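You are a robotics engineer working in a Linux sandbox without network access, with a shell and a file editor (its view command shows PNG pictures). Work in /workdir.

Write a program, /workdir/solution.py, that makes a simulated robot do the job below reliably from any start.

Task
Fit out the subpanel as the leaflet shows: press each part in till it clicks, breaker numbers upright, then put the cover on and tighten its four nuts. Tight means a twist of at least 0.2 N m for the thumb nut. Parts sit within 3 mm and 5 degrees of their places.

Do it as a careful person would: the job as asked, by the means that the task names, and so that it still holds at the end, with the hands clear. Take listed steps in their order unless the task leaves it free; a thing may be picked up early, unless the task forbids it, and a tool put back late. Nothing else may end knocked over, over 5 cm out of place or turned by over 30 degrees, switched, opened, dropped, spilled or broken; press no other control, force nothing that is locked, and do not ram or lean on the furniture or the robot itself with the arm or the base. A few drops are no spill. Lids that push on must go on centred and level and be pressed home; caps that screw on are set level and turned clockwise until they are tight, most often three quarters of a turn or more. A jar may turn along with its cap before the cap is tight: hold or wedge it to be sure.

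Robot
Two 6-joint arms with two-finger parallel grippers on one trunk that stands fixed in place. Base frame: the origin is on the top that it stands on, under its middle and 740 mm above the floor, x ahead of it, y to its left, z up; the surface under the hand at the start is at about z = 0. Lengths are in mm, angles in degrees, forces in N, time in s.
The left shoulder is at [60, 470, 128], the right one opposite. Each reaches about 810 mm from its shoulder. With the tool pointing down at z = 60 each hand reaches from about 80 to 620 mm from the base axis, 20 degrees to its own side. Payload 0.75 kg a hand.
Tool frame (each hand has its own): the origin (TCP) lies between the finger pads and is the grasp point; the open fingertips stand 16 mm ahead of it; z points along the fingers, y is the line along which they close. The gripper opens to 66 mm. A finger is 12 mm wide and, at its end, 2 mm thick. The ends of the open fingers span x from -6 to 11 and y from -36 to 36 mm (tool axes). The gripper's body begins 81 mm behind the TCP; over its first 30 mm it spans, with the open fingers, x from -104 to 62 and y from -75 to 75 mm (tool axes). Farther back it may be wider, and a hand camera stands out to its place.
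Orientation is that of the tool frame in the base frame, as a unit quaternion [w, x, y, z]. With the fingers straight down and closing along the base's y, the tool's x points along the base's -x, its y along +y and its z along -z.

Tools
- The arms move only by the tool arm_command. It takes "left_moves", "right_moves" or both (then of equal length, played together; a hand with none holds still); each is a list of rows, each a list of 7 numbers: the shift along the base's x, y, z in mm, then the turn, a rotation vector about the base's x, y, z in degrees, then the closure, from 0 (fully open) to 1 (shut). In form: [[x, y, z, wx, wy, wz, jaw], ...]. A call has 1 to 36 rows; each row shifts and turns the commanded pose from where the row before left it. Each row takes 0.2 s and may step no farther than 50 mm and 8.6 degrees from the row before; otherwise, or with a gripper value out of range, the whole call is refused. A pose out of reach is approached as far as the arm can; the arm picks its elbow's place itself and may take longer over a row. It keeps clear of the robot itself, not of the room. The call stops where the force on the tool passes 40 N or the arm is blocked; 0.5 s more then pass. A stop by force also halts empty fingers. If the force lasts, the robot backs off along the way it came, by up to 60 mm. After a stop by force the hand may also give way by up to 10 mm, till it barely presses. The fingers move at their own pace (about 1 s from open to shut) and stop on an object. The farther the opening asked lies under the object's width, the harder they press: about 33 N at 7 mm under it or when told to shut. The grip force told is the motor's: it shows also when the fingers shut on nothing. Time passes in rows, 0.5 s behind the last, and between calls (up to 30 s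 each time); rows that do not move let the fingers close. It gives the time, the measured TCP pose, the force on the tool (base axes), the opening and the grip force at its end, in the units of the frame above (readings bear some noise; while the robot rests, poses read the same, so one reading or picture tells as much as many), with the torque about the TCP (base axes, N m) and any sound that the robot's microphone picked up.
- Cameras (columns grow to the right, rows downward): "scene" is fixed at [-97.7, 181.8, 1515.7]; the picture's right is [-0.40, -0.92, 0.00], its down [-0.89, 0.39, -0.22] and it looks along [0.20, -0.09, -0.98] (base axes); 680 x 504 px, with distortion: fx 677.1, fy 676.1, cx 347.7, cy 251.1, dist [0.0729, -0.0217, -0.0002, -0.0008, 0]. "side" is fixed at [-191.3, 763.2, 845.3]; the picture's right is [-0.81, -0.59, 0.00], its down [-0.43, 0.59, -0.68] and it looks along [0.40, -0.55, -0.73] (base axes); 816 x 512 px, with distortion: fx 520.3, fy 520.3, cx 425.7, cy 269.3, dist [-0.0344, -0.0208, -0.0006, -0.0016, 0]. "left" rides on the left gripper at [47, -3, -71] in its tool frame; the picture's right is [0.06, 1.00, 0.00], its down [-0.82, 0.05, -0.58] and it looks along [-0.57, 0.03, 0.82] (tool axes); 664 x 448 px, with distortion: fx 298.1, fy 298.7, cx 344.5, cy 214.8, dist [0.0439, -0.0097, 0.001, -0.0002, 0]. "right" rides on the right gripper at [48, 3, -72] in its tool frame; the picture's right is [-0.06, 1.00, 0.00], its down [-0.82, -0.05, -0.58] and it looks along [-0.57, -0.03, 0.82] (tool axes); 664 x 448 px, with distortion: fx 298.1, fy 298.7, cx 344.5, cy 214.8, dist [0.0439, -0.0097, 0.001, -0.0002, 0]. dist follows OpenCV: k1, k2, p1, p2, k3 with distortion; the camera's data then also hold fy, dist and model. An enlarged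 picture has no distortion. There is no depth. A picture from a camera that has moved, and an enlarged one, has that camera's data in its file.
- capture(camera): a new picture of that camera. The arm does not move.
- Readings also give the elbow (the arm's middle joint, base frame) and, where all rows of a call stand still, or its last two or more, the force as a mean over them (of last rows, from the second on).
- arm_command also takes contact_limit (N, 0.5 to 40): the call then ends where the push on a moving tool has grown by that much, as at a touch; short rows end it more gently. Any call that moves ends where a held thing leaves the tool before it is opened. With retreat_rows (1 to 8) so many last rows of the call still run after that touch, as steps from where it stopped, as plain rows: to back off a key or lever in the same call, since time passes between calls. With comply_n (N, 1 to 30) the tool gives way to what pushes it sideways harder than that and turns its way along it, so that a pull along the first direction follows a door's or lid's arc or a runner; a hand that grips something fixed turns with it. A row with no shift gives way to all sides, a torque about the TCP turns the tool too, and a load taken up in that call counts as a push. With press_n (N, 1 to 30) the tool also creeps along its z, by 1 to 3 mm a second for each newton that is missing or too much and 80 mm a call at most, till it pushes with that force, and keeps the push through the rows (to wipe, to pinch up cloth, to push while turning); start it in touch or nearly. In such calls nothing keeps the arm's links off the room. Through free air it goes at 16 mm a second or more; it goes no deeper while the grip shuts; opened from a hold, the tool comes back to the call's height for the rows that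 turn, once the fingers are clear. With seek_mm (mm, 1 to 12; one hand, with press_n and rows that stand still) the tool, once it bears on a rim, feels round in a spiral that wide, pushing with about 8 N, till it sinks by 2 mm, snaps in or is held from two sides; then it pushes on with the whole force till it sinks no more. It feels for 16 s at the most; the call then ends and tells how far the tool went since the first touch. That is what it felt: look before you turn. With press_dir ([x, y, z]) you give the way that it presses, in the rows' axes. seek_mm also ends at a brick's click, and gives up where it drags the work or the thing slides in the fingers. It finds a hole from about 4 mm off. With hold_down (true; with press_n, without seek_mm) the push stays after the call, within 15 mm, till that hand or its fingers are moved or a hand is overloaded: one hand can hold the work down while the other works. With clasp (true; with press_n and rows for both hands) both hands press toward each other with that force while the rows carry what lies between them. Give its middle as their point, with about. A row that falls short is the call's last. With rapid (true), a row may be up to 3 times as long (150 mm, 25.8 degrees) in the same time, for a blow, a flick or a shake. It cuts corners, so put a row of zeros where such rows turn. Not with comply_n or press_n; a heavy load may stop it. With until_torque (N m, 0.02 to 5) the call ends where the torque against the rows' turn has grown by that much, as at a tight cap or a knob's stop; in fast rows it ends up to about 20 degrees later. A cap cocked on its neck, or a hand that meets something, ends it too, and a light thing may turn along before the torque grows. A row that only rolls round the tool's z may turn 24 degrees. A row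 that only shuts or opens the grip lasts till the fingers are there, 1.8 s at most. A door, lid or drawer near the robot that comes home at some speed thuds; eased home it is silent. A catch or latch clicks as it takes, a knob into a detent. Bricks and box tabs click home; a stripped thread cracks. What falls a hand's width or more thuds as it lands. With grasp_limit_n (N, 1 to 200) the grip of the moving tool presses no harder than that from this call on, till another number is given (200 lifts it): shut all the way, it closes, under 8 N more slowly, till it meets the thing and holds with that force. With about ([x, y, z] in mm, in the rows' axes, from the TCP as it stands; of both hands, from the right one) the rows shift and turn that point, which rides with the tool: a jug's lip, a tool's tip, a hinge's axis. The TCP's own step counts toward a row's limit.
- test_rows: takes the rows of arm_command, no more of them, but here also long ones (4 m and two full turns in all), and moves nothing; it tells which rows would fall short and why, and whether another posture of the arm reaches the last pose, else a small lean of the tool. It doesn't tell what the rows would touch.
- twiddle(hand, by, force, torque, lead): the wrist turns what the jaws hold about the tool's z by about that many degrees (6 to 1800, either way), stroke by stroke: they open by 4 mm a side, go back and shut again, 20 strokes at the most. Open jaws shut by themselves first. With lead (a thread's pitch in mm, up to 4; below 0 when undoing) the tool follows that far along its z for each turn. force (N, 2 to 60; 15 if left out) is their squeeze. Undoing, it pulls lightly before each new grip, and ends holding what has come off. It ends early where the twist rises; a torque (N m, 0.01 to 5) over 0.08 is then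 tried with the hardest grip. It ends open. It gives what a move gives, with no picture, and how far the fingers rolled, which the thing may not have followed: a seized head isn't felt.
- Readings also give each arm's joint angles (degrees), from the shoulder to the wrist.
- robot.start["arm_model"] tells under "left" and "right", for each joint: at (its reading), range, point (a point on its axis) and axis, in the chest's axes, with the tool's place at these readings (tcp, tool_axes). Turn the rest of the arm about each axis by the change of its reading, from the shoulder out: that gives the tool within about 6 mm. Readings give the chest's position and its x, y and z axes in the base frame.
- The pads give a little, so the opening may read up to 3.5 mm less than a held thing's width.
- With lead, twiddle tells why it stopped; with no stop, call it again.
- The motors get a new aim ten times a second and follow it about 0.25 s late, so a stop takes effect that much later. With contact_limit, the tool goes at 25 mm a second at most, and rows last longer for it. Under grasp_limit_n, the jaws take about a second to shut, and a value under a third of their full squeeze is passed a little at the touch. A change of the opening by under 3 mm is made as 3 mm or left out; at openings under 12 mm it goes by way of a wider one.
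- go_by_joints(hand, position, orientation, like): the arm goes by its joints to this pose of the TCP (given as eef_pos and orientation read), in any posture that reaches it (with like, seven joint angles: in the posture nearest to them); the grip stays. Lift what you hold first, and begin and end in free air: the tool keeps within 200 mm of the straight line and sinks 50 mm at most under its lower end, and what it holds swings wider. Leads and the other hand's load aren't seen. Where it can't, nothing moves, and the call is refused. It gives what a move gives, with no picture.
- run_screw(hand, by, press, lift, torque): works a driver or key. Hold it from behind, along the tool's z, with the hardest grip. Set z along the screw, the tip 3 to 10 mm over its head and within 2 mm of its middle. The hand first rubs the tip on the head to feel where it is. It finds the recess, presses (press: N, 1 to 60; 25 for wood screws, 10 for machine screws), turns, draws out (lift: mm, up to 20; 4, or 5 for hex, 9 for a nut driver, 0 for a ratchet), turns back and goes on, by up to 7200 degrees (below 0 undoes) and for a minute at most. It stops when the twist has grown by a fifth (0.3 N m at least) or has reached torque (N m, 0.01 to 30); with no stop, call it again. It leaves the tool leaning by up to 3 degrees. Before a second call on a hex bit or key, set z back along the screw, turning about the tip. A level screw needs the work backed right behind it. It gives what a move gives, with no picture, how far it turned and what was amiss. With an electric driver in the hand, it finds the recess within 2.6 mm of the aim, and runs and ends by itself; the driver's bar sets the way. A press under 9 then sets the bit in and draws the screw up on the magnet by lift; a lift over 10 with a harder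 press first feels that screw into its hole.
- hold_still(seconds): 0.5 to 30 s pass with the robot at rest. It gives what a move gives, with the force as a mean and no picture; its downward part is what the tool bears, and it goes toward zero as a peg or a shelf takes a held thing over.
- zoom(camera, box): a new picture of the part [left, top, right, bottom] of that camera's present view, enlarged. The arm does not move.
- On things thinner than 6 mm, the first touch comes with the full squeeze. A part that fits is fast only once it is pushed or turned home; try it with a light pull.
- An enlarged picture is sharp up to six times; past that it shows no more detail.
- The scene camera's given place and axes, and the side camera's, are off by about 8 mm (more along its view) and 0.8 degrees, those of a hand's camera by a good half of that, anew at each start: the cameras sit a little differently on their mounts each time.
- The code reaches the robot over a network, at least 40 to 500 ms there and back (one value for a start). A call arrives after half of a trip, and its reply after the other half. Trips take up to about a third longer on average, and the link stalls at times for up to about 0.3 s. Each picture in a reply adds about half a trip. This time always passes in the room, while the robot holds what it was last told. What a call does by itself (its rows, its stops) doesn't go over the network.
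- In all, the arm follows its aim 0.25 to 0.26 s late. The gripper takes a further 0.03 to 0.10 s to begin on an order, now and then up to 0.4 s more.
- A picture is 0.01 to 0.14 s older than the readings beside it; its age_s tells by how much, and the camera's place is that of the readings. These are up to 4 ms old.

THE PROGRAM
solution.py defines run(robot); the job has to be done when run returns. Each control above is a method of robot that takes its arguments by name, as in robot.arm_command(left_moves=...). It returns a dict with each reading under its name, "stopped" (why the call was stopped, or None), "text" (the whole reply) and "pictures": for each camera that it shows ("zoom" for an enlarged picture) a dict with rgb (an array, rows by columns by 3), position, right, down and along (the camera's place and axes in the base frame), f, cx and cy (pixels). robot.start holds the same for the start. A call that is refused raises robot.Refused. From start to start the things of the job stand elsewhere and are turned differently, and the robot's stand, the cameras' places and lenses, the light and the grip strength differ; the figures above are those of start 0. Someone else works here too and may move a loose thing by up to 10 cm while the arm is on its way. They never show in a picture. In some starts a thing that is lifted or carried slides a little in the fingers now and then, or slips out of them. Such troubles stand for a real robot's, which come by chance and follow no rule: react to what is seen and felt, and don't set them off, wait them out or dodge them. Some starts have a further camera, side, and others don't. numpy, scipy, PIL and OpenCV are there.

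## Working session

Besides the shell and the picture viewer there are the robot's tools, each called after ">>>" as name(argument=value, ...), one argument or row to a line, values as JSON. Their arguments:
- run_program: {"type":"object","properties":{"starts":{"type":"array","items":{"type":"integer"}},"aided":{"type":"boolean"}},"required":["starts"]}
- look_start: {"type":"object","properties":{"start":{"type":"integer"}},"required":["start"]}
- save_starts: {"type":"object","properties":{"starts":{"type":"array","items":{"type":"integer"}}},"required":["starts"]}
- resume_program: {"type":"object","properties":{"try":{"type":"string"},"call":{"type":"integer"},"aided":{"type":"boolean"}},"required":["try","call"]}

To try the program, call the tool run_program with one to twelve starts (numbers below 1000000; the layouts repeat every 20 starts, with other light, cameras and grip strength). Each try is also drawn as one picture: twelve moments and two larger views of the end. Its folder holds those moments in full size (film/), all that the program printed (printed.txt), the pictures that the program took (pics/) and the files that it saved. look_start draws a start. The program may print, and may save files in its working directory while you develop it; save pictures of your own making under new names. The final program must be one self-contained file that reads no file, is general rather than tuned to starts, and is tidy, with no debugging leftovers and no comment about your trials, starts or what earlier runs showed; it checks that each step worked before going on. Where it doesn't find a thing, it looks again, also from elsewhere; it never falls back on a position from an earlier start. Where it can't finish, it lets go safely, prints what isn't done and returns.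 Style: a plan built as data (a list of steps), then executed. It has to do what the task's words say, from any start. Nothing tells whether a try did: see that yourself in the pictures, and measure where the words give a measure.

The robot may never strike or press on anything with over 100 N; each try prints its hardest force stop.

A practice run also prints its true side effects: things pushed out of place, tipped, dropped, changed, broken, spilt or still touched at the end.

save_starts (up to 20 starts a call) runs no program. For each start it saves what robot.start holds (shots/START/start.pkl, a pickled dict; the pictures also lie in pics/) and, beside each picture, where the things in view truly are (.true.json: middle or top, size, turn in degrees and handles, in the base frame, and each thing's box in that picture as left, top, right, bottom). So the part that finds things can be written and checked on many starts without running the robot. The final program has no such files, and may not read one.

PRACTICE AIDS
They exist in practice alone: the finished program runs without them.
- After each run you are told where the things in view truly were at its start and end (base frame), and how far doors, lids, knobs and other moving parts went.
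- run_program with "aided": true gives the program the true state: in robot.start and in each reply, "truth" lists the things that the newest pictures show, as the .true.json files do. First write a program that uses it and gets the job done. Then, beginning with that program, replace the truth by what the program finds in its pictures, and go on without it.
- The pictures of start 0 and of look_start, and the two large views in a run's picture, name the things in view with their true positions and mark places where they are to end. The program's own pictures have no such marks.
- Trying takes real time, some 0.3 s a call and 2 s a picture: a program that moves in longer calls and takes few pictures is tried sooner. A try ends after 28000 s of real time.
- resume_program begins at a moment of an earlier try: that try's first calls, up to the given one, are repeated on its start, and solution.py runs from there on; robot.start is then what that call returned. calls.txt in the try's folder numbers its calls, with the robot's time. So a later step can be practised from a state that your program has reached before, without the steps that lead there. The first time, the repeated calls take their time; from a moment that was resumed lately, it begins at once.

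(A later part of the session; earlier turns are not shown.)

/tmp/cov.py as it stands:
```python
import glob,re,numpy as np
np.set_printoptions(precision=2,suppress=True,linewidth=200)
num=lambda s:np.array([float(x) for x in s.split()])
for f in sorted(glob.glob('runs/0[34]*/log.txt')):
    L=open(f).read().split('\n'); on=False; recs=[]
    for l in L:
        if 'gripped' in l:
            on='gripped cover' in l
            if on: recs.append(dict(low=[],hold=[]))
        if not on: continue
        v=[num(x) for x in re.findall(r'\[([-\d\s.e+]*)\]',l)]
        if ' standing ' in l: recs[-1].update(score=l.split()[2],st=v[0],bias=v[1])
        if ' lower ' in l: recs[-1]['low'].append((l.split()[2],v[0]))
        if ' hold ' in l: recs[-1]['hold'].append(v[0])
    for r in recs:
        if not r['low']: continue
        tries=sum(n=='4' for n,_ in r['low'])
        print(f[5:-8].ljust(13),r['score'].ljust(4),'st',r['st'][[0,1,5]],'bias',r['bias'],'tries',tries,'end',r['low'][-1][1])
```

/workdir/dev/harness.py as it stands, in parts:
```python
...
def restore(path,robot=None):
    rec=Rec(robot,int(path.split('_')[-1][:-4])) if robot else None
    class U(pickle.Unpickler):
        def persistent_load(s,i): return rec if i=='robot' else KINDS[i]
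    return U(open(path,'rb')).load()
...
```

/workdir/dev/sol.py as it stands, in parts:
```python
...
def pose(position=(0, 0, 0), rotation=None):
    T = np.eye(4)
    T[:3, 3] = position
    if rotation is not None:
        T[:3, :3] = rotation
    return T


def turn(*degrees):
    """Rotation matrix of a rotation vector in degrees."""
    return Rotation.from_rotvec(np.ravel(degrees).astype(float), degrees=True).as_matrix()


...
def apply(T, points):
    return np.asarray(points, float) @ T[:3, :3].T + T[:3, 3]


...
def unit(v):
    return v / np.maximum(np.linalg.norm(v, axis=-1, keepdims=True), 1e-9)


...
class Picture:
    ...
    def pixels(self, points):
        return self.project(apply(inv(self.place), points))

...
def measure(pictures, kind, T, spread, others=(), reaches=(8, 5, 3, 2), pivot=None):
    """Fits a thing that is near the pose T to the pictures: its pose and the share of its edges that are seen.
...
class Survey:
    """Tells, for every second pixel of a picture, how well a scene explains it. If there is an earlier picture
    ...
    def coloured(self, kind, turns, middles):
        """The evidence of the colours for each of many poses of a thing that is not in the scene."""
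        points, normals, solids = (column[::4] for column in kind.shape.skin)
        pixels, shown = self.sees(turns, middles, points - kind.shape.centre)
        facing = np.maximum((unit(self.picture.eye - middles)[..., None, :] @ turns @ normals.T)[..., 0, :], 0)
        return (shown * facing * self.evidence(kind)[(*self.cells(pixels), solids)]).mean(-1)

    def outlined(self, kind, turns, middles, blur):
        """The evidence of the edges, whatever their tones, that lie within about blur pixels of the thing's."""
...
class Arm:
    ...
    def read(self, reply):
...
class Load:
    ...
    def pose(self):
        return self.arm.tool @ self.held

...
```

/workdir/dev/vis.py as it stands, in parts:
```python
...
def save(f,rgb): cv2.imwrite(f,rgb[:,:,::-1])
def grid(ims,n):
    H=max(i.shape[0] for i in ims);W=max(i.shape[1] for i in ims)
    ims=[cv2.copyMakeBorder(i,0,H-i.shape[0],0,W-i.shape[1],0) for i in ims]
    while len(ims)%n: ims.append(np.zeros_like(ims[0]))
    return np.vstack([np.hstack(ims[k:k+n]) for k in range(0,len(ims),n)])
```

```bash
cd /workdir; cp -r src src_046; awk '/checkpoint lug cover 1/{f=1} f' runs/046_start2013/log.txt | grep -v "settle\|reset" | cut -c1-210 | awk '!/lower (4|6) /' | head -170
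```

```text
#219 checkpoint lug cover 1
#219 route lug cover right False tilt 0.26 0.0 0.0 [ 393.23 -322.18  -67.48] [140.   4. -15.]
#223 spot lug cover 0.88 0.93 [-0.4  -0.37  0.1   0.04 -0.03  0.  ]
#226 gripped lug cover 0.0 [ 0.25  0.01 -0.35  0.08  0.14 -0.13]
#226 FAILED lug cover 1 the fingers missed the lug cover
#229 checkpoint failed
#244 lost ['lug cover']
#244 lead lug cover [ 445.83 -402.74    5.96]
#250 found [ 442.34 -398.21   11.49] [0. 0. 1.] [-0.98  0.18  0.  ] True
#250 GRADE lug cover True at [ 442. -398.   11.] tilt 0 yaw 170 | truth None ev [2.47] cpu 10
#250 route lug cover right False tilt 0.26 0.0 0.0 [ 532.48 -186.51  -64.37] [152.  16. -15.]
#253 spot lug cover 0.85 0.96 [-1.   -1.39 -0.01  0.02 -0.06  0.  ]
#258 gripped lug cover 23.8 [-1.16  0.44 -0.8   0.62 -0.09 -0.19]
#259 standing 0.72 [ 0.12  0.18 -0.    0.   -0.   -0.  ] [ 0.43  0.75 -2.23  0.41 -0.23 -0.  ]
#261 hold lug cover 0.73 1.66 [ 0.04 -0.3   0.94  1.81  0.03  0.01]
#263 put [151.32  16.4    1.28   0.06   0.08 -14.94] 1.24 [-0.1 -3.8  9.1]
#266 route lug cover left True tilt 0.26 0.0 4.36 [ 151.21   17.45 -164.91] [ 418.44  172.61 -104.41]
#270 spot lug cover 0.8 0.86 [ 1.32 -1.31 -0.02 -0.06 -0.03  0.  ]
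#274 gripped lug cover 23.4 [-1.18  0.46 -0.29  0.25  0.01  0.2 ]
#275 standing 0.62 [-0.2  -0.24 -0.   -0.    0.   -0.  ] [-0.17  1.56 -1.62  1.47 -0.03 -0.  ]
#277 hold lug cover 0.7 1.01 [ 0.07 -0.03  0.65  1.15 -0.11 -0.  ]
#284 lower 8 [-2.25  0.61  5.58 -0.05  0.25  0.23] [ 1.58 -1.54  6.8 ] [0. 0.]
#285 lower 8 [-2.16  0.7   5.4  -0.08  0.28  0.26] [ 1.35 -0.95  8.79] [0. 0.]
#286 press 19 1.0 -4.8 [ 4.93 -3.96 13.59] False
#295 >> arm_command None ['heard: snap']
#295 press 20 1.0 -0.4 [ 0.56 -0.59 21.08] True
#297 checkpoint lug cover 2
#297 route lug cover right False tilt 0.26 0.0 0.0 [ 442.33 -398.2   -85.4 ] [140.   4. -15.]
#301 spot lug cover 0.84 0.93 [-0.02 -0.41  0.2  -0.01  0.01  0.  ]
#305 gripped lug cover 24.1 [ 0.18  0.46  1.05 -0.89  0.07  0.04]
#306 standing 0.87 [ 0.6   0.03  0.    0.    0.   -0.  ] [ 0.37  0.56 -1.33  0.33 -0.36 -0.  ]
#307 >> arm_command stopped in row 10 (right hand): the held thing left the tool; the commanded pose is now the measured one ['stopped in row 10 (right hand): the held thing left the tool; the commanded pose is
#307 FAILED lug cover 2 the right hand lost what it held
#311 checkpoint failed
#326 lost ['lug cover']
#326 lead lug cover [ 366.63 -303.55    6.27]
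#332 found [ 365.33 -298.2    11.49] [0.   0.04 1.  ] [-0.47  0.88 -0.03] True
#332 GRADE lug cover True at [ 365. -298.   11.] tilt 0 yaw 118 | truth None ev [2.54] cpu 10
#332 route lug cover right False tilt 0.26 0.0 0.0 [ 365.32 -298.19  -62.25] [140.   4. -15.]
#335 spot lug cover 0.79 0.81 [ 0.36 -0.7   0.13 -0.   -0.05  0.  ]
#339 gripped lug cover 22.8 [1.54 1.1  2.17 0.43 0.6  0.13]
#340 standing 0.77 [ 0.44  0.27 -0.    0.   -0.   -0.  ] [ 0.14  0.24 -0.35  0.24 -0.17 -0.  ]
#342 hold lug cover 0.78 3.92 [ 0.16  1.09  3.02  3.47 -0.22  0.01]
#344 put [140.09   3.98  -0.3   -0.28  -0.04 -14.95] -0.36 [-0.3 -2.8 11.2]
#347 route lug cover left True tilt 0.26 0.01 5.06 [ 139.8     3.52 -179.95] [418.88 130.62 -89.41]
#351 spot lug cover 0.78 0.85 [ 0.55 -2.16 -0.13 -0.06  0.   -0.  ]
#358 gripped lug cover 23.8 [-0.31  0.08  0.39 -0.2  -0.19  0.23]
#359 standing 0.67 [0. 0. 0. 0. 0. 0.] [-0.19  1.05 -1.82  0.55  0.09 -0.  ]
#361 hold lug cover 0.77 0.95 [-0.08 -0.16  0.75  0.57  0.04 -0.  ]
#368 lower 8 [-15.43   2.96   9.05  -0.18   1.22  -0.27] [ 3.04 -5.89 10.02] [0. 0.]
#369 lower 8 [-28.51   8.4   -5.36   1.48   3.12  -0.75] [-0.6  -1.93  7.31] [0. 0.]
#370 press 19 1.0 -4.48 [ 3.28 -3.89 24.34] False
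#371 press 28 0.78 -4.58 [ 4.74 -4.11 30.67] False
#382 press 20 1.0 -17.53 [ 8.73 -4.43 12.65] False
#389 press 20 1.0 -0.12 [ 6.93 -7.18 25.85] False
#390 press 30 0.77 -0.21 [ 6.3  -6.56 32.07] False
#391 press 37 0.75 -0.22 [ 5.49 -5.43 37.23] False
#392 >> arm_command stopped in row 3 (left hand): the force on the tool passed its limit at 43 N (the readings are from after the stop); the commanded pose is now the measured one ['stopped in row 3 (left hand)
#392 press 44 0.75 0.06 [-1.1  0.  -0.3] False
#400 press 20 1.0 -0.13 [ 9.76 -7.32 25.11] False
#401 press 30 0.8 -0.13 [ 8.48 -7.44 30.27] False
#402 press 37 0.79 -0.12 [ 8.54 -7.74 36.23] False
#403 >> arm_command stopped in row 2 (left hand): the force on the tool passed its limit at 42 N (the readings are from after the stop); the commanded pose is now the measured one ['stopped in row 2 (left hand)
#403 press 44 0.81 0.27 [-0.1  0.2  1.4] False
#406 FAILED lug cover 2 the lug cover did not click
#409 checkpoint failed
#424 lost ['lug cover']
#424 lead lug cover [396.89 157.08  21.13]
#430 found [393.86 158.99  26.76] [ 1.   -0.07 -0.03] [0.08 0.72 0.69] False
#430 GRADE lug cover True at [394. 159.  27.] tilt 92 yaw 84 | truth None ev [2.26 2.24 2.11] cpu 13
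#430 righting lug cover left [(np.float64(10.0), 1, 25, 12, array([394., 159.,  38.]), array([ 0.31, -0.04, -0.95])), (np.float64(0.3), 1, 25, 12, array([140.,  52.,  24.]), array([-0.  , -0.34, -0.94]))]
#433 spot lug cover 0.32 0.79 [ 1.65 -1.57 -0.18  0.   -0.    7.82]
#433 FAILED lug cover 2 the lug cover is not where it was
#436 checkpoint failed
#451 lost ['lug cover']
#451 lead lug cover [396.89 157.08  21.13]
#457 found [394.22 158.91  25.23] [ 1.   -0.   -0.02] [0.02 0.58 0.82] False
#457 GRADE lug cover True at [394. 159.  25.] tilt 91 yaw 88 | truth None ev [2.18 2.19 2.22] cpu 12
#457 righting lug cover left [(np.float64(9.6), 1, 25, 12, array([396., 160.,  37.]), array([ 0.16, -0.09, -0.98])), (np.float64(0.1), 1, 25, 12, array([140., 122.,  24.]), array([-0.  , -0.17, -0.98]))]
#460 spot lug cover 0.47 0.87 [-0.1  -0.85 -0.07  0.    0.02  3.02]
#464 gripped lug cover 22.4 [ 1.09 -0.1   2.11 -0.12 -0.   -0.22]
#465 standing 0.38 [0. 0. 0. 0. 0. 0.] [0. 0. 0. 0. 0. 0.]
#467 hold lug cover 0.5 2.36 [ 0.59 -0.15  0.92  2.48 -3.87 -0.07]
#469 put [140.94 135.05  11.8   80.7  -46.51  47.02] -0.7 [0.3 4.  8.8]
#478 found [141.77 124.76  11.47] [-0.05  1.    0.06] [-0.96 -0.06  0.29] False
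#478 GRADE lug cover True at [142. 125.  11.] tilt 86 yaw -176 | truth None ev [2.48 2.22] cpu 11
#478 righting lug cover left [(np.float64(9.9), 1, 25, 12, array([138., 133.,  19.]), array([ 0.43, -0.43, -0.79])), (np.float64(3.9), 0, 25, 12, array([137., 251.,  24.]), array([ 0.37,  0.64, -0.67]))]
#482 spot lug cover 0.67 0.91 [-0.25 -0.81 -0.02 -0.01 -0.   -2.62]
#485 gripped lug cover 36.3 [ 2.6   0.73 -6.48  0.35  1.03 -0.15]
#485 FAILED lug cover 2 the fingers missed the lug cover
#488 checkpoint failed
#504 lost ['lug cover']
#504 lead lug cover [140.31 122.99   7.37]
#510 found [141.26 124.66  11.41] [-0.03  1.    0.04] [ 0.52 -0.02  0.85] False
#510 GRADE lug cover True at [141. 125.  11.] tilt 88 yaw -2 | truth None ev [2.54 2.32] cpu 10
#510 righting lug cover left [(np.float64(0.1), 1, 25, 12, array([142., 121.,  22.]), array([-0.03,  0.04, -1.  ])), (np.float64(0.4), 1, 25, 12, array([143., 112.,  23.]), array([ 0.,  0., -1.]))]
#513 spot lug cover 0.62 0.9 [-1.59  0.04 -0.05 -0.01 -0.   -1.76]
#520 gripped lug cover 22.1 [-2.8   0.79 -0.69 -0.49 -0.33 -0.14]
#521 standing 0.76 [ 0.09  0.1  -0.71  0.    0.    0.  ] [-1.4   0.94 -1.29  0.38  0.64 -0.01]
#523 hold lug cover 0.8 0.33 [-0.16  0.12 -0.05  0.49  0.83 -0.03]
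#525 put [151.26 112.81  11.47 -23.48 -87.68  23.57] -1.03 [-0.4  0.7 10.5]
#534 found [141.73 114.91  10.32] [ 1.    0.04 -0.01] [ 0.03 -0.74  0.67] False
#534 GRADE lug cover True at [142. 115.  10.] tilt 91 yaw -87 | truth None ev [2.45 2.42] cpu 10
#534 righting lug cover left [(np.float64(12.5), 1, 25, 12, array([151., 115.,  18.]), array([-0.51,  0.03, -0.86])), (np.float64(3.8), 0, 25, 12, array([137., 251.,  24.]), array([ 0.37,  0.64, -0.67]))]
#537 spot lug cover 0.56 0.93 [-1.2   1.09 -0.05  0.   -0.01 -2.94]
#542 gripped lug cover 22.1 [-1.61 -0.56  0.38 -0.06 -0.54 -0.38]
#543 standing 0.89 [-0.14 -0.13  0.04  0.    0.   -0.  ] [-0.27  0.1   0.74  3.01  2.86 -0.04]
#545 hold lug cover 0.76 0.93 [-0.33  0.26 -0.21 -0.75 -0.71 -0.01]
#547 put [139.   252.04   3.13 -12.56  -2.38 -74.57] 0.56 [-2.  -0.4  9.8]
#557 found [137.36 247.86  11.51] [-0.  0. -1.] [-0.87 -0.5   0.  ] False
#557 GRADE lug cover True at [137. 248.  12.] tilt 180 yaw -150 | truth None ev [2.68] cpu 10
#557 righting lug cover left [(np.float64(1.7), 2, 25, 12, array([137., 238.,  17.]), array([ 0.  ,  0.64, -0.77])), (np.float64(4.1), 1, 25, 12, array([137., 263.,  22.]), array([ 0.38,  0.66, -0.64]))]
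#560 spot lug cover 0.56 0.76 [ 0.18 -0.22 -0.26  0.02 -0.01 -0.  ]
#566 gripped lug cover 23.8 [ 0.41 -1.58 -0.61  0.51  0.74  0.31]
#567 standing 0.66 [-0.06 -0.2  -0.   -0.    0.    0.  ] [-0.13  0.13  1.02 -3.85 -1.96  0.  ]
#569 hold lug cover 0.52 0.91 [-0.09  0.11  0.78  0.47  0.26 -0.  ]
#571 put [133.6  257.29  13.49 -93.3    0.24 -47.15] 0.99 [-3.8 -2.2 11.6]
#581 found [141.25 264.36  10.68] [-0.5  -0.87  0.03] [ 0.77 -0.43  0.47] False
#581 GRADE lug cover True at [141. 264.  11.] tilt 88 yaw -29 | truth None ev [2.2  2.09] cpu 10
#581 righting lug cover left [(np.float64(1.9), 1, 25, 12, array([136., 255.,  17.]), array([ 0.29,  0.55, -0.78])), (np.float64(2.8), 0, 25, 12, array([134., 196.,  22.]), array([ 0.77,  0.  , -0.64]))]
#584 spot lug cover 0.76 0.92 [-0.24  0.89 -0.08 -0.    0.    0.43]
#589 gripped lug cover 22.4 [ 0.33 -0.52  1.11  0.18  0.6  -0.14]
#590 standing 0.73 [ 0.17 -0.1   0.24 -0.    0.   -0.  ] [-0.54 -1.09 -0.38 -1.36  0.76 -0.01]
#592 hold lug cover 0.9 0.38 [ 0.18  0.26 -0.    0.79 -0.44 -0.01]
#594 put [140.71 197.27   2.11  -0.82  -0.93 120.07] 1.88 [-1.9  3.4 13.9]
#604 found [137.35 198.29  10.75] [ 0.    0.03 -1.  ] [ 0.54 -0.84 -0.03] False
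#604 GRADE lug cover True at [137. 198.  11.] tilt 178 yaw -57 | truth None ev [2.51] cpu 12
#604 righting lug cover left [(np.float64(2.0), 2, 25, 12, array([135., 189.,  16.]), array([ 0.14,  0.65, -0.74])), (np.float64(2.5), 1, 25, 12, array([134., 196.,  22.]), array([ 0.77,  0.  , -0.64]))]
#607 spot lug cover 0.79 0.71 [ 0.38  0.36 -0.31 -0.07  0.01  0.  ]
#611 gripped lug cover 23.8 [ 0.06  0.47 -0.77 -0.08  0.02 -0.04]
#612 standing 0.68 [ 0.5   0.06 -0.01 -0.   -0.    0.  ] [-0.09 -0.3   1.34  2.97 -3.14 -0.01]
#614 hold lug cover 0.48 2.89 [ 0.04  0.24 -1.04 -3.16  3.44  0.01]
#616 put [127.39 194.77  13.51 100.53  41.67 100.84] 1.01 [-0.7  5.2  7.8]
#625 found [136.94 192.18  11.67] [1.   0.01 0.03] [-0.02  0.9   0.43] False
#625 GRADE lug cover True at [137. 192.  12.] tilt 88 yaw 91 | truth None ev [2.5  2.15] cpu 10
#625 righting lug cover left [(np.float64(0.7), 1, 25, 12, array([141., 193.,  23.]), array([ 0.03, -0.07, -1.  ])), (np.float64(0.1), 1, 25, 12, array([140., 120.,  23.]), array([ 0.,  0., -1.]))]
#628 spot lug cover 0.42 0.92 [ 0.44  1.04  0.04 -0.    0.04 -1.59]
#631 gripped lug cover 23.1 [-0.67 -0.55  0.62  0.27  0.05  0.17]
#632 standing 0.54 [-0.03  0.03 -0.51 -0.    0.   -0.  ] [-0.53 -1.13  0.56 -0.55  0.29 -0.04]
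#634 hold lug cover 0.53 0.22 [-0.06 -0.02  0.09  0.27 -0.14 -0.03]
#636 put [140.39 135.14  11.61  87.69 -23.55  23.59] -0.89 [-0.5  3.2 14.7]
#645 found [141.53 125.68  10.41] [-0.02  1.   -0.02] [0.49 0.03 0.87] False
#645 GRADE lug cover True at [142. 126.  10.] tilt 91 yaw 3 | truth None ev [2.45 2.22] cpu 11
#645 righting lug cover left [(np.float64(0.3), 1, 25, 12, array([142., 123.,  21.]), array([ 0.01, -0.02, -1.  ])), (np.float64(0.4), 1, 25, 12, array([143., 112.,  23.]), array([ 0.,  0., -1.]))]
#648 spot lug cover 0.64 0.92 [ 1.64 -0.25 -0.04  0.    0.    2.33]
#652 gripped lug cover 22.1 [ 0.36  0.45 -0.3   0.23  0.25  0.11]
#653 standing 0.7 [ 0.02  0.05 -0.57 -0.   -0.    0.  ] [-0.32  0.38 -0.6  -0.58 -1.02  0.04]
#655 hold lug cover 0.7 0.87 [0.22 0.03 0.36 0.57 1.   0.04]
#657 put [150.86 113.14  10.72 -23.07 -87.61  23.61] -1.78 [-0.3 -0.8  0.3]
#666 found [138.45 114.44  11.28] [ 1.   -0.02  0.04] [0.01 0.89 0.45] False
#666 GRADE lug cover True at [138. 114.  11.] tilt 88 yaw 90 | truth None ev [2.31 2.07] cpu 10
#666 FAILED lug cover 2 the lug cover does not stand up
#669 checkpoint failed
#669 righting lug cover left [(np.float64(0.8), 1, 25, 12, array([142., 115.,  22.]), array([ 0.04, -0.05, -1.  ])), (np.float64(0.1), 1, 25, 12, array([140., 108.,  23.]), array([ 0.,  0., -1.]))]
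#672 spot lug cover 0.47 0.92 [1.01 0.15 0.11 0.   0.04 1.22]
#675 gripped lug cover 23.1 [-0.13 -0.36  0.02  0.12  0.1   0.26]
#676 standing 0.58 [ 0.05 -0.02 -0.44 -0.    0.   -0.  ] [-0.36 -0.64  0.42 -0.11  0.06 -0.02]
#678 hold lug cover 0.54 0.16 [-0.06  0.    0.05  0.2  -0.11 -0.04]
#680 put [141.16 123.56  11.29  87.57 -23.7   23.54] -1.2 [0.2 1.4 7.9]
#689 found [141.6  113.56  11.16] [-0.    1.   -0.03] [-0.89  0.01  0.46] False
#689 GRADE lug cover True at [142. 114.  11.] tilt 92 yaw 179 | truth None ev [2.4  2.23] cpu 11
#689 righting lug cover left [(np.float64(0.3), 1, 25, 12, array([141., 111.,  22.]), array([ 0.04, -0.03, -1.  ])), (np.float64(0.1), 1, 25, 12, array([140.,  97.,  23.]), array([-0.,  0., -1.]))]
#692 spot lug cover 0.56 0.92 [ 1.27 -0.14 -0.03  0.01  0.    3.98]
#696 gripped lug cover 22.1 [2.19 0.53 0.48 0.23 0.36 0.2 ]
#697 standing 0.58 [-0.12  0.07  0.28 -0.    0.    0.  ] [-0.65 -0.88 -0.95 -0.02  0.01  0.03]
#699 hold lug cover 0.64 0.52 [-0.1  -0.07  0.1  -1.08  0.59 -0.02]
#701 put [ 141.35   86.49   11.54  -29.6  -110.33 -110.56] -0.96 [-0.5  0.3  8.2]
#710 found [140.93  98.89   9.56] [-0.  1. -0.] [0.53 0.   0.85] False
#710 GRADE lug cover True at [141.  99.  10.] tilt 90 yaw 0 | truth None ev [2.56 2.42] cpu 11
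#710 righting lug cover left [(np.float64(0.7), 1, 25, 12, array([141.,  96.,  21.]), array([-0.03, -0.  , -1.  ])), (np.float64(0.1), 1, 25, 12, array([140.,  85.,  23.]), array([ 0., -0., -1.]))]
```

```bash
cd /workdir; awk '/checkpoint ground bar/{f=1} /checkpoint lug cover 1/{f=0} f' runs/046_start107/log.txt | grep -v "settle\|reset" | cut -c1-200 | awk '!/lower (4|6) /' | head -70; python /tmp/cov.py | grep ^046
```

```text
#164 checkpoint ground bar
#164 route ground bar right True tilt 0.26 0.09 0.39 [ 353.45 -369.14 -106.22] [410.48 -36.5    0.1 ]
#168 spot ground bar 0.76 0.52 [ 1.26 -0.62 -0.1   0.02 -0.03  0.78]
#171 gripped ground bar 9.0 [-0.    0.48 -0.52 -0.05  0.18 -0.4 ]
#172 standing 0.77 [ 0.37  0.84 -0.    0.    0.   -0.13] [-0.2  -0.38 -2.06  2.44  0.45 -0.23]
#174 hold ground bar 0.75 0.61 [ 0.11 -0.29  0.39 -0.18 -0.17  0.19]
#183 lower 8 [ 0.21  1.88  1.75  0.53 -0.33  0.2 ] [ 2.69  3.22 12.61] [0. 0.]
#184 lower 8 [ 0.21  1.85  1.75  0.53 -0.37  0.22] [ 2.16  2.44 12.41] [0. 0.]
#185 press 19 1.0 -0.12 [ 1.83  2.17 20.15] False
#186 press 28 0.94 -0.24 [ 2.32  3.23 28.49] False
#187 press 35 0.93 -0.45 [ 0.45  1.21 31.7 ] False
#191 hold ground bar 0.79 5.37 [ 0.07 -2.63  1.29 -6.68  0.    0.07]
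#196 lower 8 [ 0.09  2.25  2.96  1.13 -0.44  0.06] [1.04 1.33 8.71] [ 0.   -0.25]
#197 lower 8 [ 0.08  2.2   2.97  1.09 -0.44  0.08] [0.78 0.68 9.51] [ 0.   -0.25]
#198 press 19 1.0 -0.73 [ 1.46  1.66 21.31] False
#199 press 28 0.89 -0.74 [ 0.9   0.67 24.87] False
#200 press 35 1.0 -0.93 [ 2.52  3.52 35.37] False
#204 hold ground bar 0.79 4.4 [-0.07 -2.09  0.36 -6.89  0.15 -0.03]
#211 lower 8 [-0.22  1.44  4.44  0.77 -0.35 -0.01] [ 1.82  2.6  10.88] [ 0.   -0.25]
#219 press 20 1.0 -0.21 [ 0.81  0.62 22.9 ] False
#220 press 30 0.87 -0.24 [ 1.9   1.63 30.27] False
#221 press 37 0.87 -0.23 [ 2.12  1.89 33.18] False
#222 >> arm_command stopped in row 5 (right hand): the force on the tool passed its limit at 41 N (the readings are from after the stop); the commanded pose is now the measured one ['stopped in row 5 
#222 press 44 0.97 1.27 [-2.1 -1.3  1. ] False
#230 press 20 1.0 -0.12 [ 1.71  2.58 22.54] False
#231 press 30 0.89 -0.24 [ 2.76  3.47 29.37] False
#232 press 37 0.91 -0.26 [ 2.6   2.84 37.43] False
#233 >> arm_command stopped in row 4 (right hand): the force on the tool passed its limit at 41 N (the readings are from after the stop); the commanded pose is now the measured one ['stopped in row 4 
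#233 press 44 0.9 0.27 [-0.9 -2.8 -2.2] False
#236 FAILED ground bar the ground bar did not click
#239 checkpoint failed
#254 lost ['ground bar']
#254 lead ground bar [413.16 -35.25  22.17]
#260 found [410.95 -38.32  29.68] [0.01 0.08 1.  ] [ 1.    0.03 -0.01] False
#260 GRADE ground bar True at [411. -38.  30.] tilt 5 yaw 2 | truth None ev [1.67] cpu 15
#260 righting ground bar right [(np.float64(2.6), 0, 10.2, 12, array([411., -35.,  49.]), array([-0.01,  0.09, -1.  ])), (np.float64(0.6), 0, 10.2, 12, array([128., -66.,  32.]), array([ 0.  ,  0.17, 
#263 spot ground bar 0.79 0.47 [-0.1  -0.18  0.13  0.01  0.   -0.  ]
#266 gripped ground bar 9.0 [-1.03 -0.19  0.62 -0.09 -0.19 -0.36]
#267 standing 0.74 [ 0.37  1.34  0.1   0.    0.01 -0.08] [ 0.03  1.42 -1.73  1.22 -0.07  0.03]
#269 hold ground bar 0.77 2.02 [-0.31  0.93 -1.    1.25  0.72 -0.14]
#271 put [127.47 -66.27   1.16   0.69   0.02  -0.17] 0.8 [ 0.2 -2.3  8.8]
#280 found [127.4  -67.53  12.55] [-0.01 -0.02  1.  ] [ 1.   -0.01  0.01] True
#280 GRADE ground bar True at [127. -68.  13.] tilt 0 yaw 0 | truth None ev [2.89] cpu 11
#280 route ground bar right True tilt 0.26 1.68 0.39 [127.4  -67.53  -0.32] [410.48 -36.5    0.1 ]
#283 spot ground bar 0.77 0.51 [ 0.28  1.59 -0.23  0.03 -0.07  0.1 ]
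#286 gripped ground bar 9.0 [ 0.03  0.53 -0.36 -0.16  0.12 -0.03]
#287 standing 0.69 [ 0.45 -0.61 -0.    0.   -0.    0.01] [-0.51  2.34 -1.64  5.42  1.18 -0.17]
#289 hold ground bar 0.72 2.35 [ 0.02 -1.14  0.14 -3.73 -0.02  0.08]
#294 >> arm_command None ['heard: snap']
#294 press 19 1.0 -1.19 [ 0.59  1.25 19.59] True
046_start102  0.71 st [ 0.53 -0.41  0.15] bias [ 0.   -0.    1.12  0.19  0.14 -0.  ] tries 2 end [-0.7   0.96  1.18  0.46  0.7  -0.27]
046_start107  0.84 st [-0.13 -1.24 -0.09] bias [-0.    0.    0.39  0.43  0.37 -0.  ] tries 1 end [-0.4  -0.76  0.94  1.11  0.4  -0.25]
046_start121  0.55 st [-0.02  2.52  0.03] bias [ 0.   -0.   -0.45  0.13  0.23 -0.  ] tries 1 end [-0.24  0.32  1.24 -0.83 -0.53  0.56]
046_start2007 0.8  st [ 0.07 -0.46 -0.46] bias [-0.   -0.    0.55  0.61  0.37 -0.  ] tries 1 end [-0.92  0.22  0.92  0.57  0.36 -0.3 ]
046_start2040 0.71 st [-0.18  0.71 -0.19] bias [-0.   -0.    0.73 -0.16  0.55  0.  ] tries 1 end [ 0.19  1.21  0.37  0.46  0.3  -0.13]
046_start2081 0.69 st [0.19 0.59 0.35] bias [ 0.    0.    0.19 -0.14  0.26  0.  ] tries 1 end [-0.16 -1.61  0.92 -1.42 -0.79  0.87]
046_start2085 0.77 st [ 0.28 -1.7   0.07] bias [-0.    0.    0.03  0.24  0.32 -0.  ] tries 1 end [-0.44 -0.5   0.63 -0.21 -0.34 -0.16]
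```

```bash
cd /workdir/dev; sed -n 52,118p ../src/b_models.py; ls ../runs/046_start2013; ls ../runs/046_start2013/pics | grep png | tr '\n' ' ' | cut -c1-100; cat drops.py; cat t_ident.py
```

```text
def breaker_shape(colour, poles=1):
    more = SLOT / 2 * (poles - 1)
    blocks = [box((-38, 38), (-12.6 - more, 12.6 + more), (0, 46), BLACK),
              box((-22, 22), (-12.6 - more, 12.6 + more), (46, 60), colour),
              box((-2, 6.4), (-5.5 - more, 5.5 + more), (60, 69), BLACK, 0.5)]
    return Shape(blocks, [(-30.5, y, 3.9, 46, 47, STEEL, 1.0) for y in {-more, more}], 2.5)


def bar_shape(colour):
    return Shape([box((-9.1, 9.1), (-30, 30), (0, 15), colour),
                  box((-5.1, 5.1), (-28, 28), (15, 25.1), TIN)], spacing=2.0)


def round_shape(neck, shoulder, radius, top, colour, bore, mouth, shade):
    return Shape([], [(0, 0, radius, shoulder, top, colour, 1.0), (0, 0, neck, 0, shoulder, colour, 0.5),
                      disc(0, 0, bore, top, shade), disc(0, 0, mouth, 0.28, shade)], 2.0)


def cap_shape():
    return Shape([], [(0, 0, 12.5, 0, 22, YELLOW, 1), (0, 0, 11.5, 22, 23, YELLOW, 0), disc(0, 0, 8.1, 0.28, (80, 62, 15))], 2)


@dataclass(eq=False)
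class Kind:
    """A kind of thing, with its origin in the middle of its underside."""
    name: str
    shape: Shape
    period: float = 360  # the turn after which it looks the same; 0 if it is round
    width: float = 0  # to fit it, the fingers close on this width, along its x,
    grip: float = 0  # with their tips at this height,
    handle: float = 0  # this far along its x
    entry: float = 0  # how far over its seat it first meets the panel
    sunk: float = 3.5  # and under which height it is in
    top: float = 0  # the height at which fingertips press it home,
    straddle: float = 0  # with this opening
    pinches: tuple = ()  # where it can be held if it has fallen: the axis to close along, the width, the middle
    faces_robot: bool = False


def breaker(name, colour, poles=1):
    more = SLOT * (poles - 1)
    sides = (0, -more / 2 - 6, more / 2 + 6)
    pinches = [(0, 44, (0, y, 56)) for y in sides] + [(2, 46, (x, y, 23)) for x in (-34, 34) for y in sides]
    pinches += [(1, 25.2 + more, (x, 0, z)) for x, z in ((0, 46), (0, 28), (0, 12), (-24, 26), (24, 26))]
    return Kind(name, breaker_shape(colour, poles), 360, 44, 48.5, entry=6.5, top=60, straddle=30, pinches=pinches)


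def bar(name, colour):
    across = ((0, 10.2, 21), (0, 18.2, 8), (2, 25.1, 12.5))
    pinches = [(axis, width, (0, y, z)) for axis, width, z in across for y in (0, -20, 20)]
    pinches += [(1, 56, (0, 0, 21)), (1, 60, (0, 0, 9))]
    return Kind(name, bar_shape(colour), 180, 10.2, 18, entry=4, sunk=2.6, top=25.1, pinches=pinches)


PANEL = Kind("panel", panel_shape(), faces_robot=True)
LEAFLET = Kind("leaflet", leaflet_shape(), faces_robot=True)
COVER = Kind("cover", cover_shape(), 360, 12, 5, handle=42, entry=14.5, pinches=[(0, 12, (42, 0, 13))])
BUSHING = Kind("bushing", round_shape(10.7, 9, 16, 22, WHITE, 7.3, 7.3, (85, 85, 85)), 0, 32, 13.5, entry=9,
               top=22, straddle=22, pinches=[(0, 32, (0, 0, 15.5)), (0, 32, (0, 0, 13)), (2, 22, (0, 0, 11))])
LUG_COVER = Kind("lug cover", cap_shape(), 0, 25, 11, entry=18, sunk=7, top=23,
                 pinches=[(0, 25, (0, 0, 12)), (2, 23, (0, 0, 11.5))])
NUT = Kind("thumb nut", round_shape(8.3, 5.3, 12.8, 14.6, BRASS, 4.05, 4.7, (70, 45, 15)), 0, 25.6, 3.5, entry=11.8, sunk=10.1,
           pinches=[(0, 25.6, (0, 0, 10)), (0, 25.6, (0, 0, 7)), (2, 14.6, (0, 0, 7.3))])
NEUTRAL_BAR, GROUND_BAR = bar("neutral bar", (178, 174, 168)), bar("ground bar", GREEN)
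DOUBLE_BREAKER, RED_BREAKER = breaker("double breaker", BLACK, 2), breaker("red breaker", RED)
BLUE_BREAKER, YELLOW_BREAKER = breaker("blue breaker", BLUE), breaker("yellow breaker", YELLOW)
calls.txt
ck_125.pkl
ck_149.pkl
ck_182.pkl
ck_219.pkl
ck_229.pkl
ck_297.pkl
ck_311.pkl
ck_409.pkl
ck_436.pkl
ck_488.pkl
ck_53.pkl
ck_669.pkl
ck_740.pkl
ck_89.pkl
ck_919.pkl
feat_250.pkl
feat_332.pkl
feat_430.pkl
feat_457.pkl
feat_478.pkl
feat_510.pkl
feat_534.pkl
feat_557.pkl
feat_581.pkl
feat_604.pkl
feat_625.pkl
feat_645.pkl
feat_666.pkl
feat_689.pkl
feat_710.pkl
feat_730.pkl
feat_762.pkl
feat_784.pkl
feat_805.pkl
feat_827.pkl
feat_852.pkl
feat_873.pkl
feat_894.pkl
feat_916.pkl
film
film.png
insp_0250.png
insp_0332.png
insp_0430.png
insp_0457.png
insp_0478.png
insp_0510.png
insp_0534.png
insp_0557.png
insp_0581.png
insp_0604.png
insp_0625.png
insp_0645.png
insp_0666.png
insp_0689.png
insp_0710.png
insp_0730.png
insp_0762.png
insp_0784.png
insp_0805.png
insp_0827.png
insp_0852.png
insp_0873.png
insp_0894.png
insp_0916.png
insp_250.pkl
insp_332.pkl
insp_430.pkl
insp_457.pkl
insp_478.pkl
insp_510.pkl
insp_534.pkl
insp_557.pkl
insp_581.pkl
insp_604.pkl
insp_625.pkl
insp_645.pkl
insp_666.pkl
insp_689.pkl
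insp_710.pkl
insp_730.pkl
insp_762.pkl
insp_784.pkl
insp_805.pkl
insp_827.pkl
insp_852.pkl
insp_873.pkl
insp_894.pkl
insp_916.pkl
log.txt
look_244.pkl
look_326.pkl
look_424.pkl
look_451.pkl
look_504.pkl
look_756.pkl
pics
printed.txt
replies.pkl
solution.py
000_left.png 000_right.png 000_scene.png 000_side.png 003_left.png 007_right.png 014_scene.png 015_z
"""dev only: drops each part once on purpose, and draws what the search makes of it."""
from harness import *
import sol, dbg, vis
from sol import *
from harness import LOG
STATE={'armed':False,'job':None,'rng':None,'seat':None,'modes':None}
_send=Arm.send; _glide=Arm.glide; _inspect=Job.inspect; _close=Job.close_views; _over=Job.overview
def glide(self,goal,scene,cargo=()):
    job=STATE['job']
    STATE['now']=bool(STATE['armed'] and len(cargo) and np.linalg.norm((goal@job.load.held)[:2,3]-STATE['seat'][:2,3])<15)
    try: return _glide(self,goal,scene,cargo)
    finally: STATE['now']=False
def send(self,aims,**o):
    if not STATE.get('now'): return _send(self,aims,**o)
    job,rng=STATE['job'],STATE['rng']; STATE['now']=STATE['armed']=False
    P=np.array([(inv(job.panel.pose)@self.placed(q)@job.load.held)[:3,3] for q in aims])
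    out=np.maximum(np.abs(P[:,0])-118,np.abs(P[:,1])-148)
    mode=rng.choice(STATE['modes'])
    wall=int(np.argmax(out<0))
    k={'wall':wall-1+rng.integers(-1,1),'in':rng.integers(wall,max(len(aims)-3,wall+1)),'any':rng.integers(2,len(aims)-2)}[mode]
    k=int(np.clip(k,1,len(aims)-3)); LOG('DROP',job.load.thing.kind.name,mode,P[k+1])
    _send(self,aims[:k][:-1][:max(k-3,0)]) if k>33 else None
    first=max(k-3,0) if k>33 else 0
    part=aims[first:k+3]; poses=[self.chain.forward(q)[0] for q in [self.aim,*part]]
    rows=[[*map(float,gap(a,b)),1.0 if i+first<k else max(0,1-(self.holding+10)/OPEN)] for i,(a,b) in enumerate(zip(poses,poses[1:]))]
    self.aim=part[-1]; self.holding=0.0; self.jaw=min(self.opening+10,OPEN)
    self.call(self.robot.arm_command,**{self.side+'_moves':rows})
    raise Failed('dropped on purpose')
LAST={}
def close_views(self,*a,**k):
    LAST['pics']=_close(self,*a,**k); return LAST['pics']
def slim(pics):
    return pics
def overview(self):
    pics=_over(self)
    if self.first_pictures:
        slim(self.first_pictures)
        with open(f'look_{REC[0].n}.pkl','wb') as f: P(f).dump((self,pics))
    return pics
def sheet(thing,pics,others,title,ok):
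    ims=[]
    for p in pics:
        c=apply(thing.pose,thing.kind.shape.centre); r=int(np.clip(thing.kind.shape.radius*p.scale(pose(c))*1.3,50,300)); 
        im=dbg.overlay(p,[(thing.kind.shape,thing.pose)],2,others=others); u=np.clip(p.pixels(c),0,p.size).astype(int)*2+600
        im=cv2.resize(cv2.copyMakeBorder(im,600,600,600,600,0)[u[1]-2*r:u[1]+2*r,u[0]-2*r:u[0]+2*r],(200,200),interpolation=cv2.INTER_AREA); ims.append(im)
    while len(ims)<3: ims.append(np.zeros((200,200,3),np.uint8))
    im=np.hstack(ims); cv2.putText(im,title,(3,14),0,.5,(0,255,0) if ok else (255,0,0),2); return im
def graded(kind,T):
    t=TRUTH[0]
    if not t: return None
    t=t['things'] if isinstance(t,dict) else t
    c=apply(T,kind.shape.centre); t=[x for x in t if kind.name.split()[0] in x['name'] or kind.name in x['name'] and kind is not COVER]
    if not t: return None
    x=min(t,key=lambda x:np.linalg.norm(c-x['centre']))
    return x['centre'],x['yaw'],x['tilt']
def inspect(self,thing,place):
    sol.FEATURES.clear(); t=time.process_time(); ok=_inspect(self,thing,place); n=REC[0].n
    F=list(sol.FEATURES); T=thing.pose if ok else max(F,key=lambda f:f[-1])[0] if F else pose(place); truth=graded(thing.kind,T)
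    with open(f'insp_{n}.pkl','wb') as f: P(f).dump((thing.kind,place,self.scene(thing)+self.frame,slim(LAST['pics']),thing.pose,ok))
    with open(f'feat_{n}.pkl','wb') as f: pickle.dump((F,truth),f)
    c=apply(T,thing.kind.shape.centre)
    LOG('GRADE',thing.kind.name,ok,'at',c.round(),'tilt',round(np.degrees(np.arccos(.99999*T[2,2]))),'yaw',round(yaw_of(T)),'| truth',truth and (round(np.linalg.norm(c-truth[0]),1).item(),truth[2],truth[1]),'ev',np.array([f[1] for f in F[:3]])*10,'cpu',round(time.process_time()-t))
    vis.save(f'insp_{n:04d}.png',sheet(Thing(thing.kind,T),LAST['pics'],self.scene(thing),f'{os.getcwd().split("_")[-1]} #{n} {thing.kind.name} f{fallen(T)}',ok))
    return ok
Arm.send,Arm.glide,Job.inspect,Job.close_views,Job.overview=send,glide,inspect,close_views,overview
def arm_for(job,step,seed,modes=('any','any','any','wall','in')):
    STATE.update(armed=True,job=job,rng=np.random.default_rng(seed),seat=job.panel.pose@step.seat,modes=modes)
from harness import *
from sol import *
import glob,sys,sol,drops,vis
OUT=[]
sol.LOG=lambda *a: OUT.append(a)
fs=[f for g in sys.argv[2:] for f in sorted(glob.glob(g))]
ims=[]
for f in fs:
    kind,guesses,others,pics,T0,ok=restore(f)
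    if os.environ.get("KIND","") not in kind.name: continue
    t=time.time(); m,s,T=identify(pics,kind,guesses if pics else [],others)
    rival=[x for x in OUT[-1][3] if T is not None and x[2]!=fallen(T)][:1]
    print(f[5:-4],kind.name,'old',ok,fallen(T0),'new',round(m,2),round(s,2),*(() if T is None else (fallen(T),T[:3,2].round(2),apply(T,kind.shape.centre).round(),'rival',rival)),round(time.time()-t),flush=True)
    if T is not None and m>0.4: ims.append(drops.sheet(Thing(kind,T),pics,others,f'{f.split("start")[1][:-4]} {kind.name} f{fallen(T)} {m:.2f}',True))
if ims: vis.save(sys.argv[1],vis.grid([cv2.resize(i,None,fx=.75,fy=.75,interpolation=cv2.INTER_AREA) for i in ims],3))
```

```bash
cd /workdir/dev; cat > /tmp/t3.py <<'EOF'
import sys; sys.path.insert(0,'/workdir/dev')
from harness import *
from sol import *
import vis
rows=[]
for n in (478,534,581,625,645,666):
    kind,place,others,pics,T,ok=restore(f'/workdir/runs/046_start2013/insp_{n}.pkl')
    c=apply(T,kind.shape.centre); flip=T@pose(kind.shape.centre,turn(180,0,0))@pose(-kind.shape.centre)
    out=[]
    for U in (T,flip):
        sv=[Survey(p,others) for p in pics]
        out.append((round(float(np.mean([s.outlined(kind,U[:3,:3],c,1.5) for s in sv])),3),round(float(np.mean([s.coloured(kind,U[:3,:3],c) for s in sv])),3),
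          [round(float(measure([p],kind,U,(1,1,.5,.1,.1,.3),others,(6,4,3,2))[1]),2) for p in pics]))
    print(n,T[:3,2],'found',out[0],'flip',out[1],'bore facing',[round(float(unit(p.eye-c)@-T[:3,2]),2) for p in pics])
    for p in pics:
        u=p.pixels(c).astype(int); im=cv2.copyMakeBorder(p.rgb,60,60,60,60,0)[u[1]+20:u[1]+100,u[0]+20:u[0]+100]; rows.append(cv2.resize(im,(200,200),interpolation=cv2.INTER_CUBIC))
vis.save('/tmp/lug.png',vis.grid(rows,6))
EOF
python /tmp/t3.py
```

```text
478 [-0.05  1.    0.06] found (0.107, 0.282, [0.65, 0.63, 0.6]) flip (0.071, 0.266, [0.74, 0.41, 0.51]) bore facing [0.05, -0.39, 0.19]
534 [ 1.    0.04 -0.01] found (0.098, 0.294, [0.65, 0.76, 0.39]) flip (0.074, 0.296, [0.5, 0.66, 0.65]) bore facing [-0.3, 0.09, 0.27]
581 [-0.5  -0.87  0.03] found (0.094, 0.253, [0.53, 0.36, 0.64]) flip (0.05, 0.229, [0.57, 0.59, 0.43]) bore facing [0.12, 0.19, -0.36]
625 [1.   0.01 0.03] found (0.117, 0.266, [0.62, 0.71, 0.47]) flip (0.073, 0.28, [0.44, 0.58, 0.55]) bore facing [-0.36, 0.07, 0.2]
645 [-0.02  1.   -0.02] found (0.106, 0.277, [0.41, 0.6, 0.49]) flip (0.081, 0.26, [0.62, 0.41, 0.6]) bore facing [0.13, -0.3, 0.27]
666 [ 1.   -0.02  0.04] found (0.108, 0.246, [0.7, 0.67, 0.49]) flip (0.069, 0.25, [0.42, 0.74, 0.52]) bore facing [-0.38, 0.05, 0.2]
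```

View /tmp/lug.png

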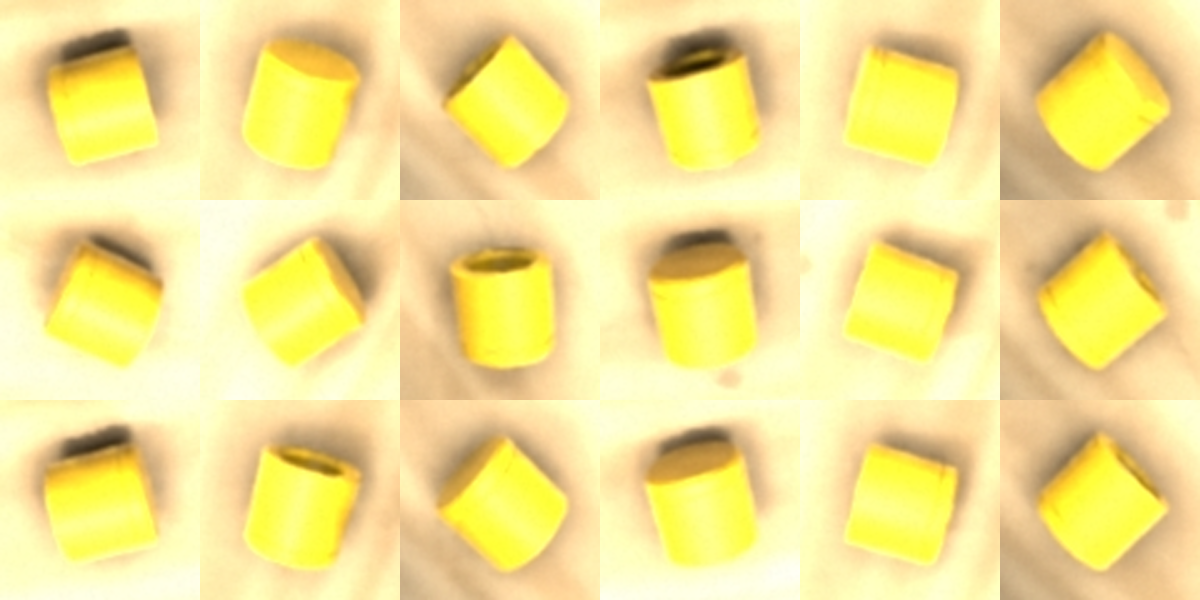

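```bash
cd /workdir; cat > /tmp/lat.py <<'EOF'
import glob,re,numpy as np,collections
np.set_printoptions(precision=2,suppress=True,linewidth=200)
num=lambda s:np.array([float(x) for x in s.split()])
res=collections.defaultdict(list); big=[]
for f in sorted(glob.glob('runs/03[1-9]*/log.txt')+glob.glob('runs/04*/log.txt')):
    kind=None; last=None; L=open(f).read().split('\n')
    for i,l in enumerate(L):
        if ' gripped ' in l: kind=re.sub(r'(red|blue|yellow) ','',re.match(r'#\d+ gripped ([a-z ]+) ',l).group(1)); last=None
        if ' lower ' in l:
            last=num(re.findall(r'\[([-\d\s.e+]*)\]',l)[0]); line=l
            nxt=next(x for x in L[i+1:] if '>>' not in x)
            if ' lower ' not in nxt:
                ok=' hold ' not in nxt and 'FAILED' not in nxt
                if ok: res[kind].append(np.hypot(*last[:2]))
                if np.hypot(*last[:2])>4.5: big.append((f[5:-8],kind,'accepted' if ok else 'rim',l[:70]))
for k,v in res.items(): print(k,len(v),np.percentile(v,[50,90,99,100]))
for b in big: print(*b)
EOF
python /tmp/lat.py; awk '/checkpoint lug cover 2/{f=1} f' runs/046_start2013/log.txt | sed -n '/#361/,/#370/p' | cut -c1-150; grep calib -A1 runs/046_start2013/log.txt | tail -3 | cut -c1-260; grep "fingers\|view " runs/046_start2013/log.txt | head -18 | cut -c1-120
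```

```text
bushing 105 [0.77 1.22 1.77 2.34]
neutral bar 44 [0.68 1.41 1.66 1.67]
ground bar 44 [0.76 1.58 2.06 2.2 ]
lug cover 77 [ 0.9   2.3   9.58 29.72]
double breaker 39 [0.6  1.28 2.38 2.84]
breaker 205 [0.79 1.41 2.67 9.44]
cover 33 [1.38 2.05 3.37 3.45]
thumb nut 128 [0.71 1.4  2.45 2.68]
033_start12 breaker accepted #2904 lower 8 [ 9.24  1.94 14.56  1.53 -1.11 -0.46] [ 2.09 -0.81 20.08
033_start17 breaker rim #1391 lower 8 [ 8.91  1.93  8.94  0.07 -1.04  0.4 ] [ 4.93 -2.47 15.9 
033_start17 breaker rim #1403 lower 8 [ 5.67  3.35  9.57  0.05 -0.02  0.68] [ 7.47 -1.7  14.71
033_start17 breaker rim #1415 lower 8 [ 4.91  1.63  9.76 -0.73 -0.75  0.83] [12.27 -2.69 12.67
046_start2013 lug cover accepted #369 lower 8 [-28.51   8.4   -5.36   1.48   3.12  -0.75] [-0.6  -1.93 
#361 hold lug cover 0.77 0.95 [-0.08 -0.16  0.75  0.57  0.04 -0.  ]
#362 settle left [-2.81  2.07 -1.04  0.36  0.46  0.03]
#363 settle left [-1.14 -0.58 -0.85 -0.31  0.01 -0.43]
#364 settle left [ 0.27 -0.41 -0.7  -0.41 -0.5   0.28]
#366 lower 4 [-4.96  2.85 16.82 -0.23  0.28  0.09] [ 3.96 -4.07 12.37] [0. 0.]
#367 lower 6 [-8.27  2.99 14.87 -0.4   0.51  0.08] [ 3.28 -5.02 13.12] [0. 0.]
#368 lower 8 [-15.43   2.96   9.05  -0.18   1.22  -0.27] [ 3.04 -5.89 10.02] [0. 0.]
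#369 lower 8 [-28.51   8.4   -5.36   1.48   3.12  -0.75] [-0.6  -1.93  7.31] [0. 0.]
#370 press 19 1.0 -4.48 [ 3.28 -3.89 24.34] False
--
#52 calib [342.57 150.83   0.59] [[-1.04  0.15  0.16  1.29 -0.04  3.38  0.38  0.26  0.35  0.14 -0.03 -0.25  0.06 -0.63  0.99 -0.65  0.14  0.  ]
 [ 1.15 -0.21 -0.85 -2.32 -1.45  1.68 -0.6   0.56 -0.58 -0.   -0.05  0.26 -0.06  0.63  0.06  0.12  0.94  0.  ]] [4.16 4.35 1.53 3.58 1.64 1.97 2.15 1.36 1.66 0.62 1.36 0.7  1.19 0.73]
#23 fingers left 0.98 [-0.03 -1.61  8.03  0.31 -0.13 -0.29]
#24 view left 0.86 [341.22 152.39  -2.09   1.38  -1.88  -4.05]
#26 view left 0.83 [325.11 142.45  -1.33  -0.05   0.6   -3.56]
#28 view left 0.63 [328.71 147.47  -0.38   0.36   0.07  -3.66]
#30 view left 0.58 [327.07 144.33   0.9   -0.43   1.55  -3.8 ]
#32 view left 0.8 [330.33 142.48   0.47  -0.61   0.44  -3.66]
#34 view left 0.84 [326.36 141.39  -2.15  -0.03   1.46  -3.54]
#36 view left 0.83 [329.88 146.67  -1.73   0.98   0.9   -3.4 ]
#39 fingers right 1.0 [ 1.27 -1.17  1.16 -0.25 -0.15 -0.  ]
#40 view right 0.87 [336.12 137.37  -9.8   -1.97   1.37   1.8 ]
#42 view right 0.86 [341.99 149.79  -0.63   0.12  -0.04   0.37]
#44 view right 0.82 [342.42 149.95   0.9    0.33   0.19   0.29]
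#46 view right 0.66 [342.   149.93   0.58   0.28   0.38   0.36]
#48 view right 0.84 [342.52 149.98   0.76   0.24   0.1    0.19]
#50 view right 0.86 [342.65 149.53  -0.86  -0.06   0.1    0.26]
#52 view right 0.85 [343.46 149.68  -0.68  -0.11   0.14   0.24]
#226 FAILED lug cover 1 the fingers missed the lug cover
#485 FAILED lug cover 2 the fingers missed the lug cover
```

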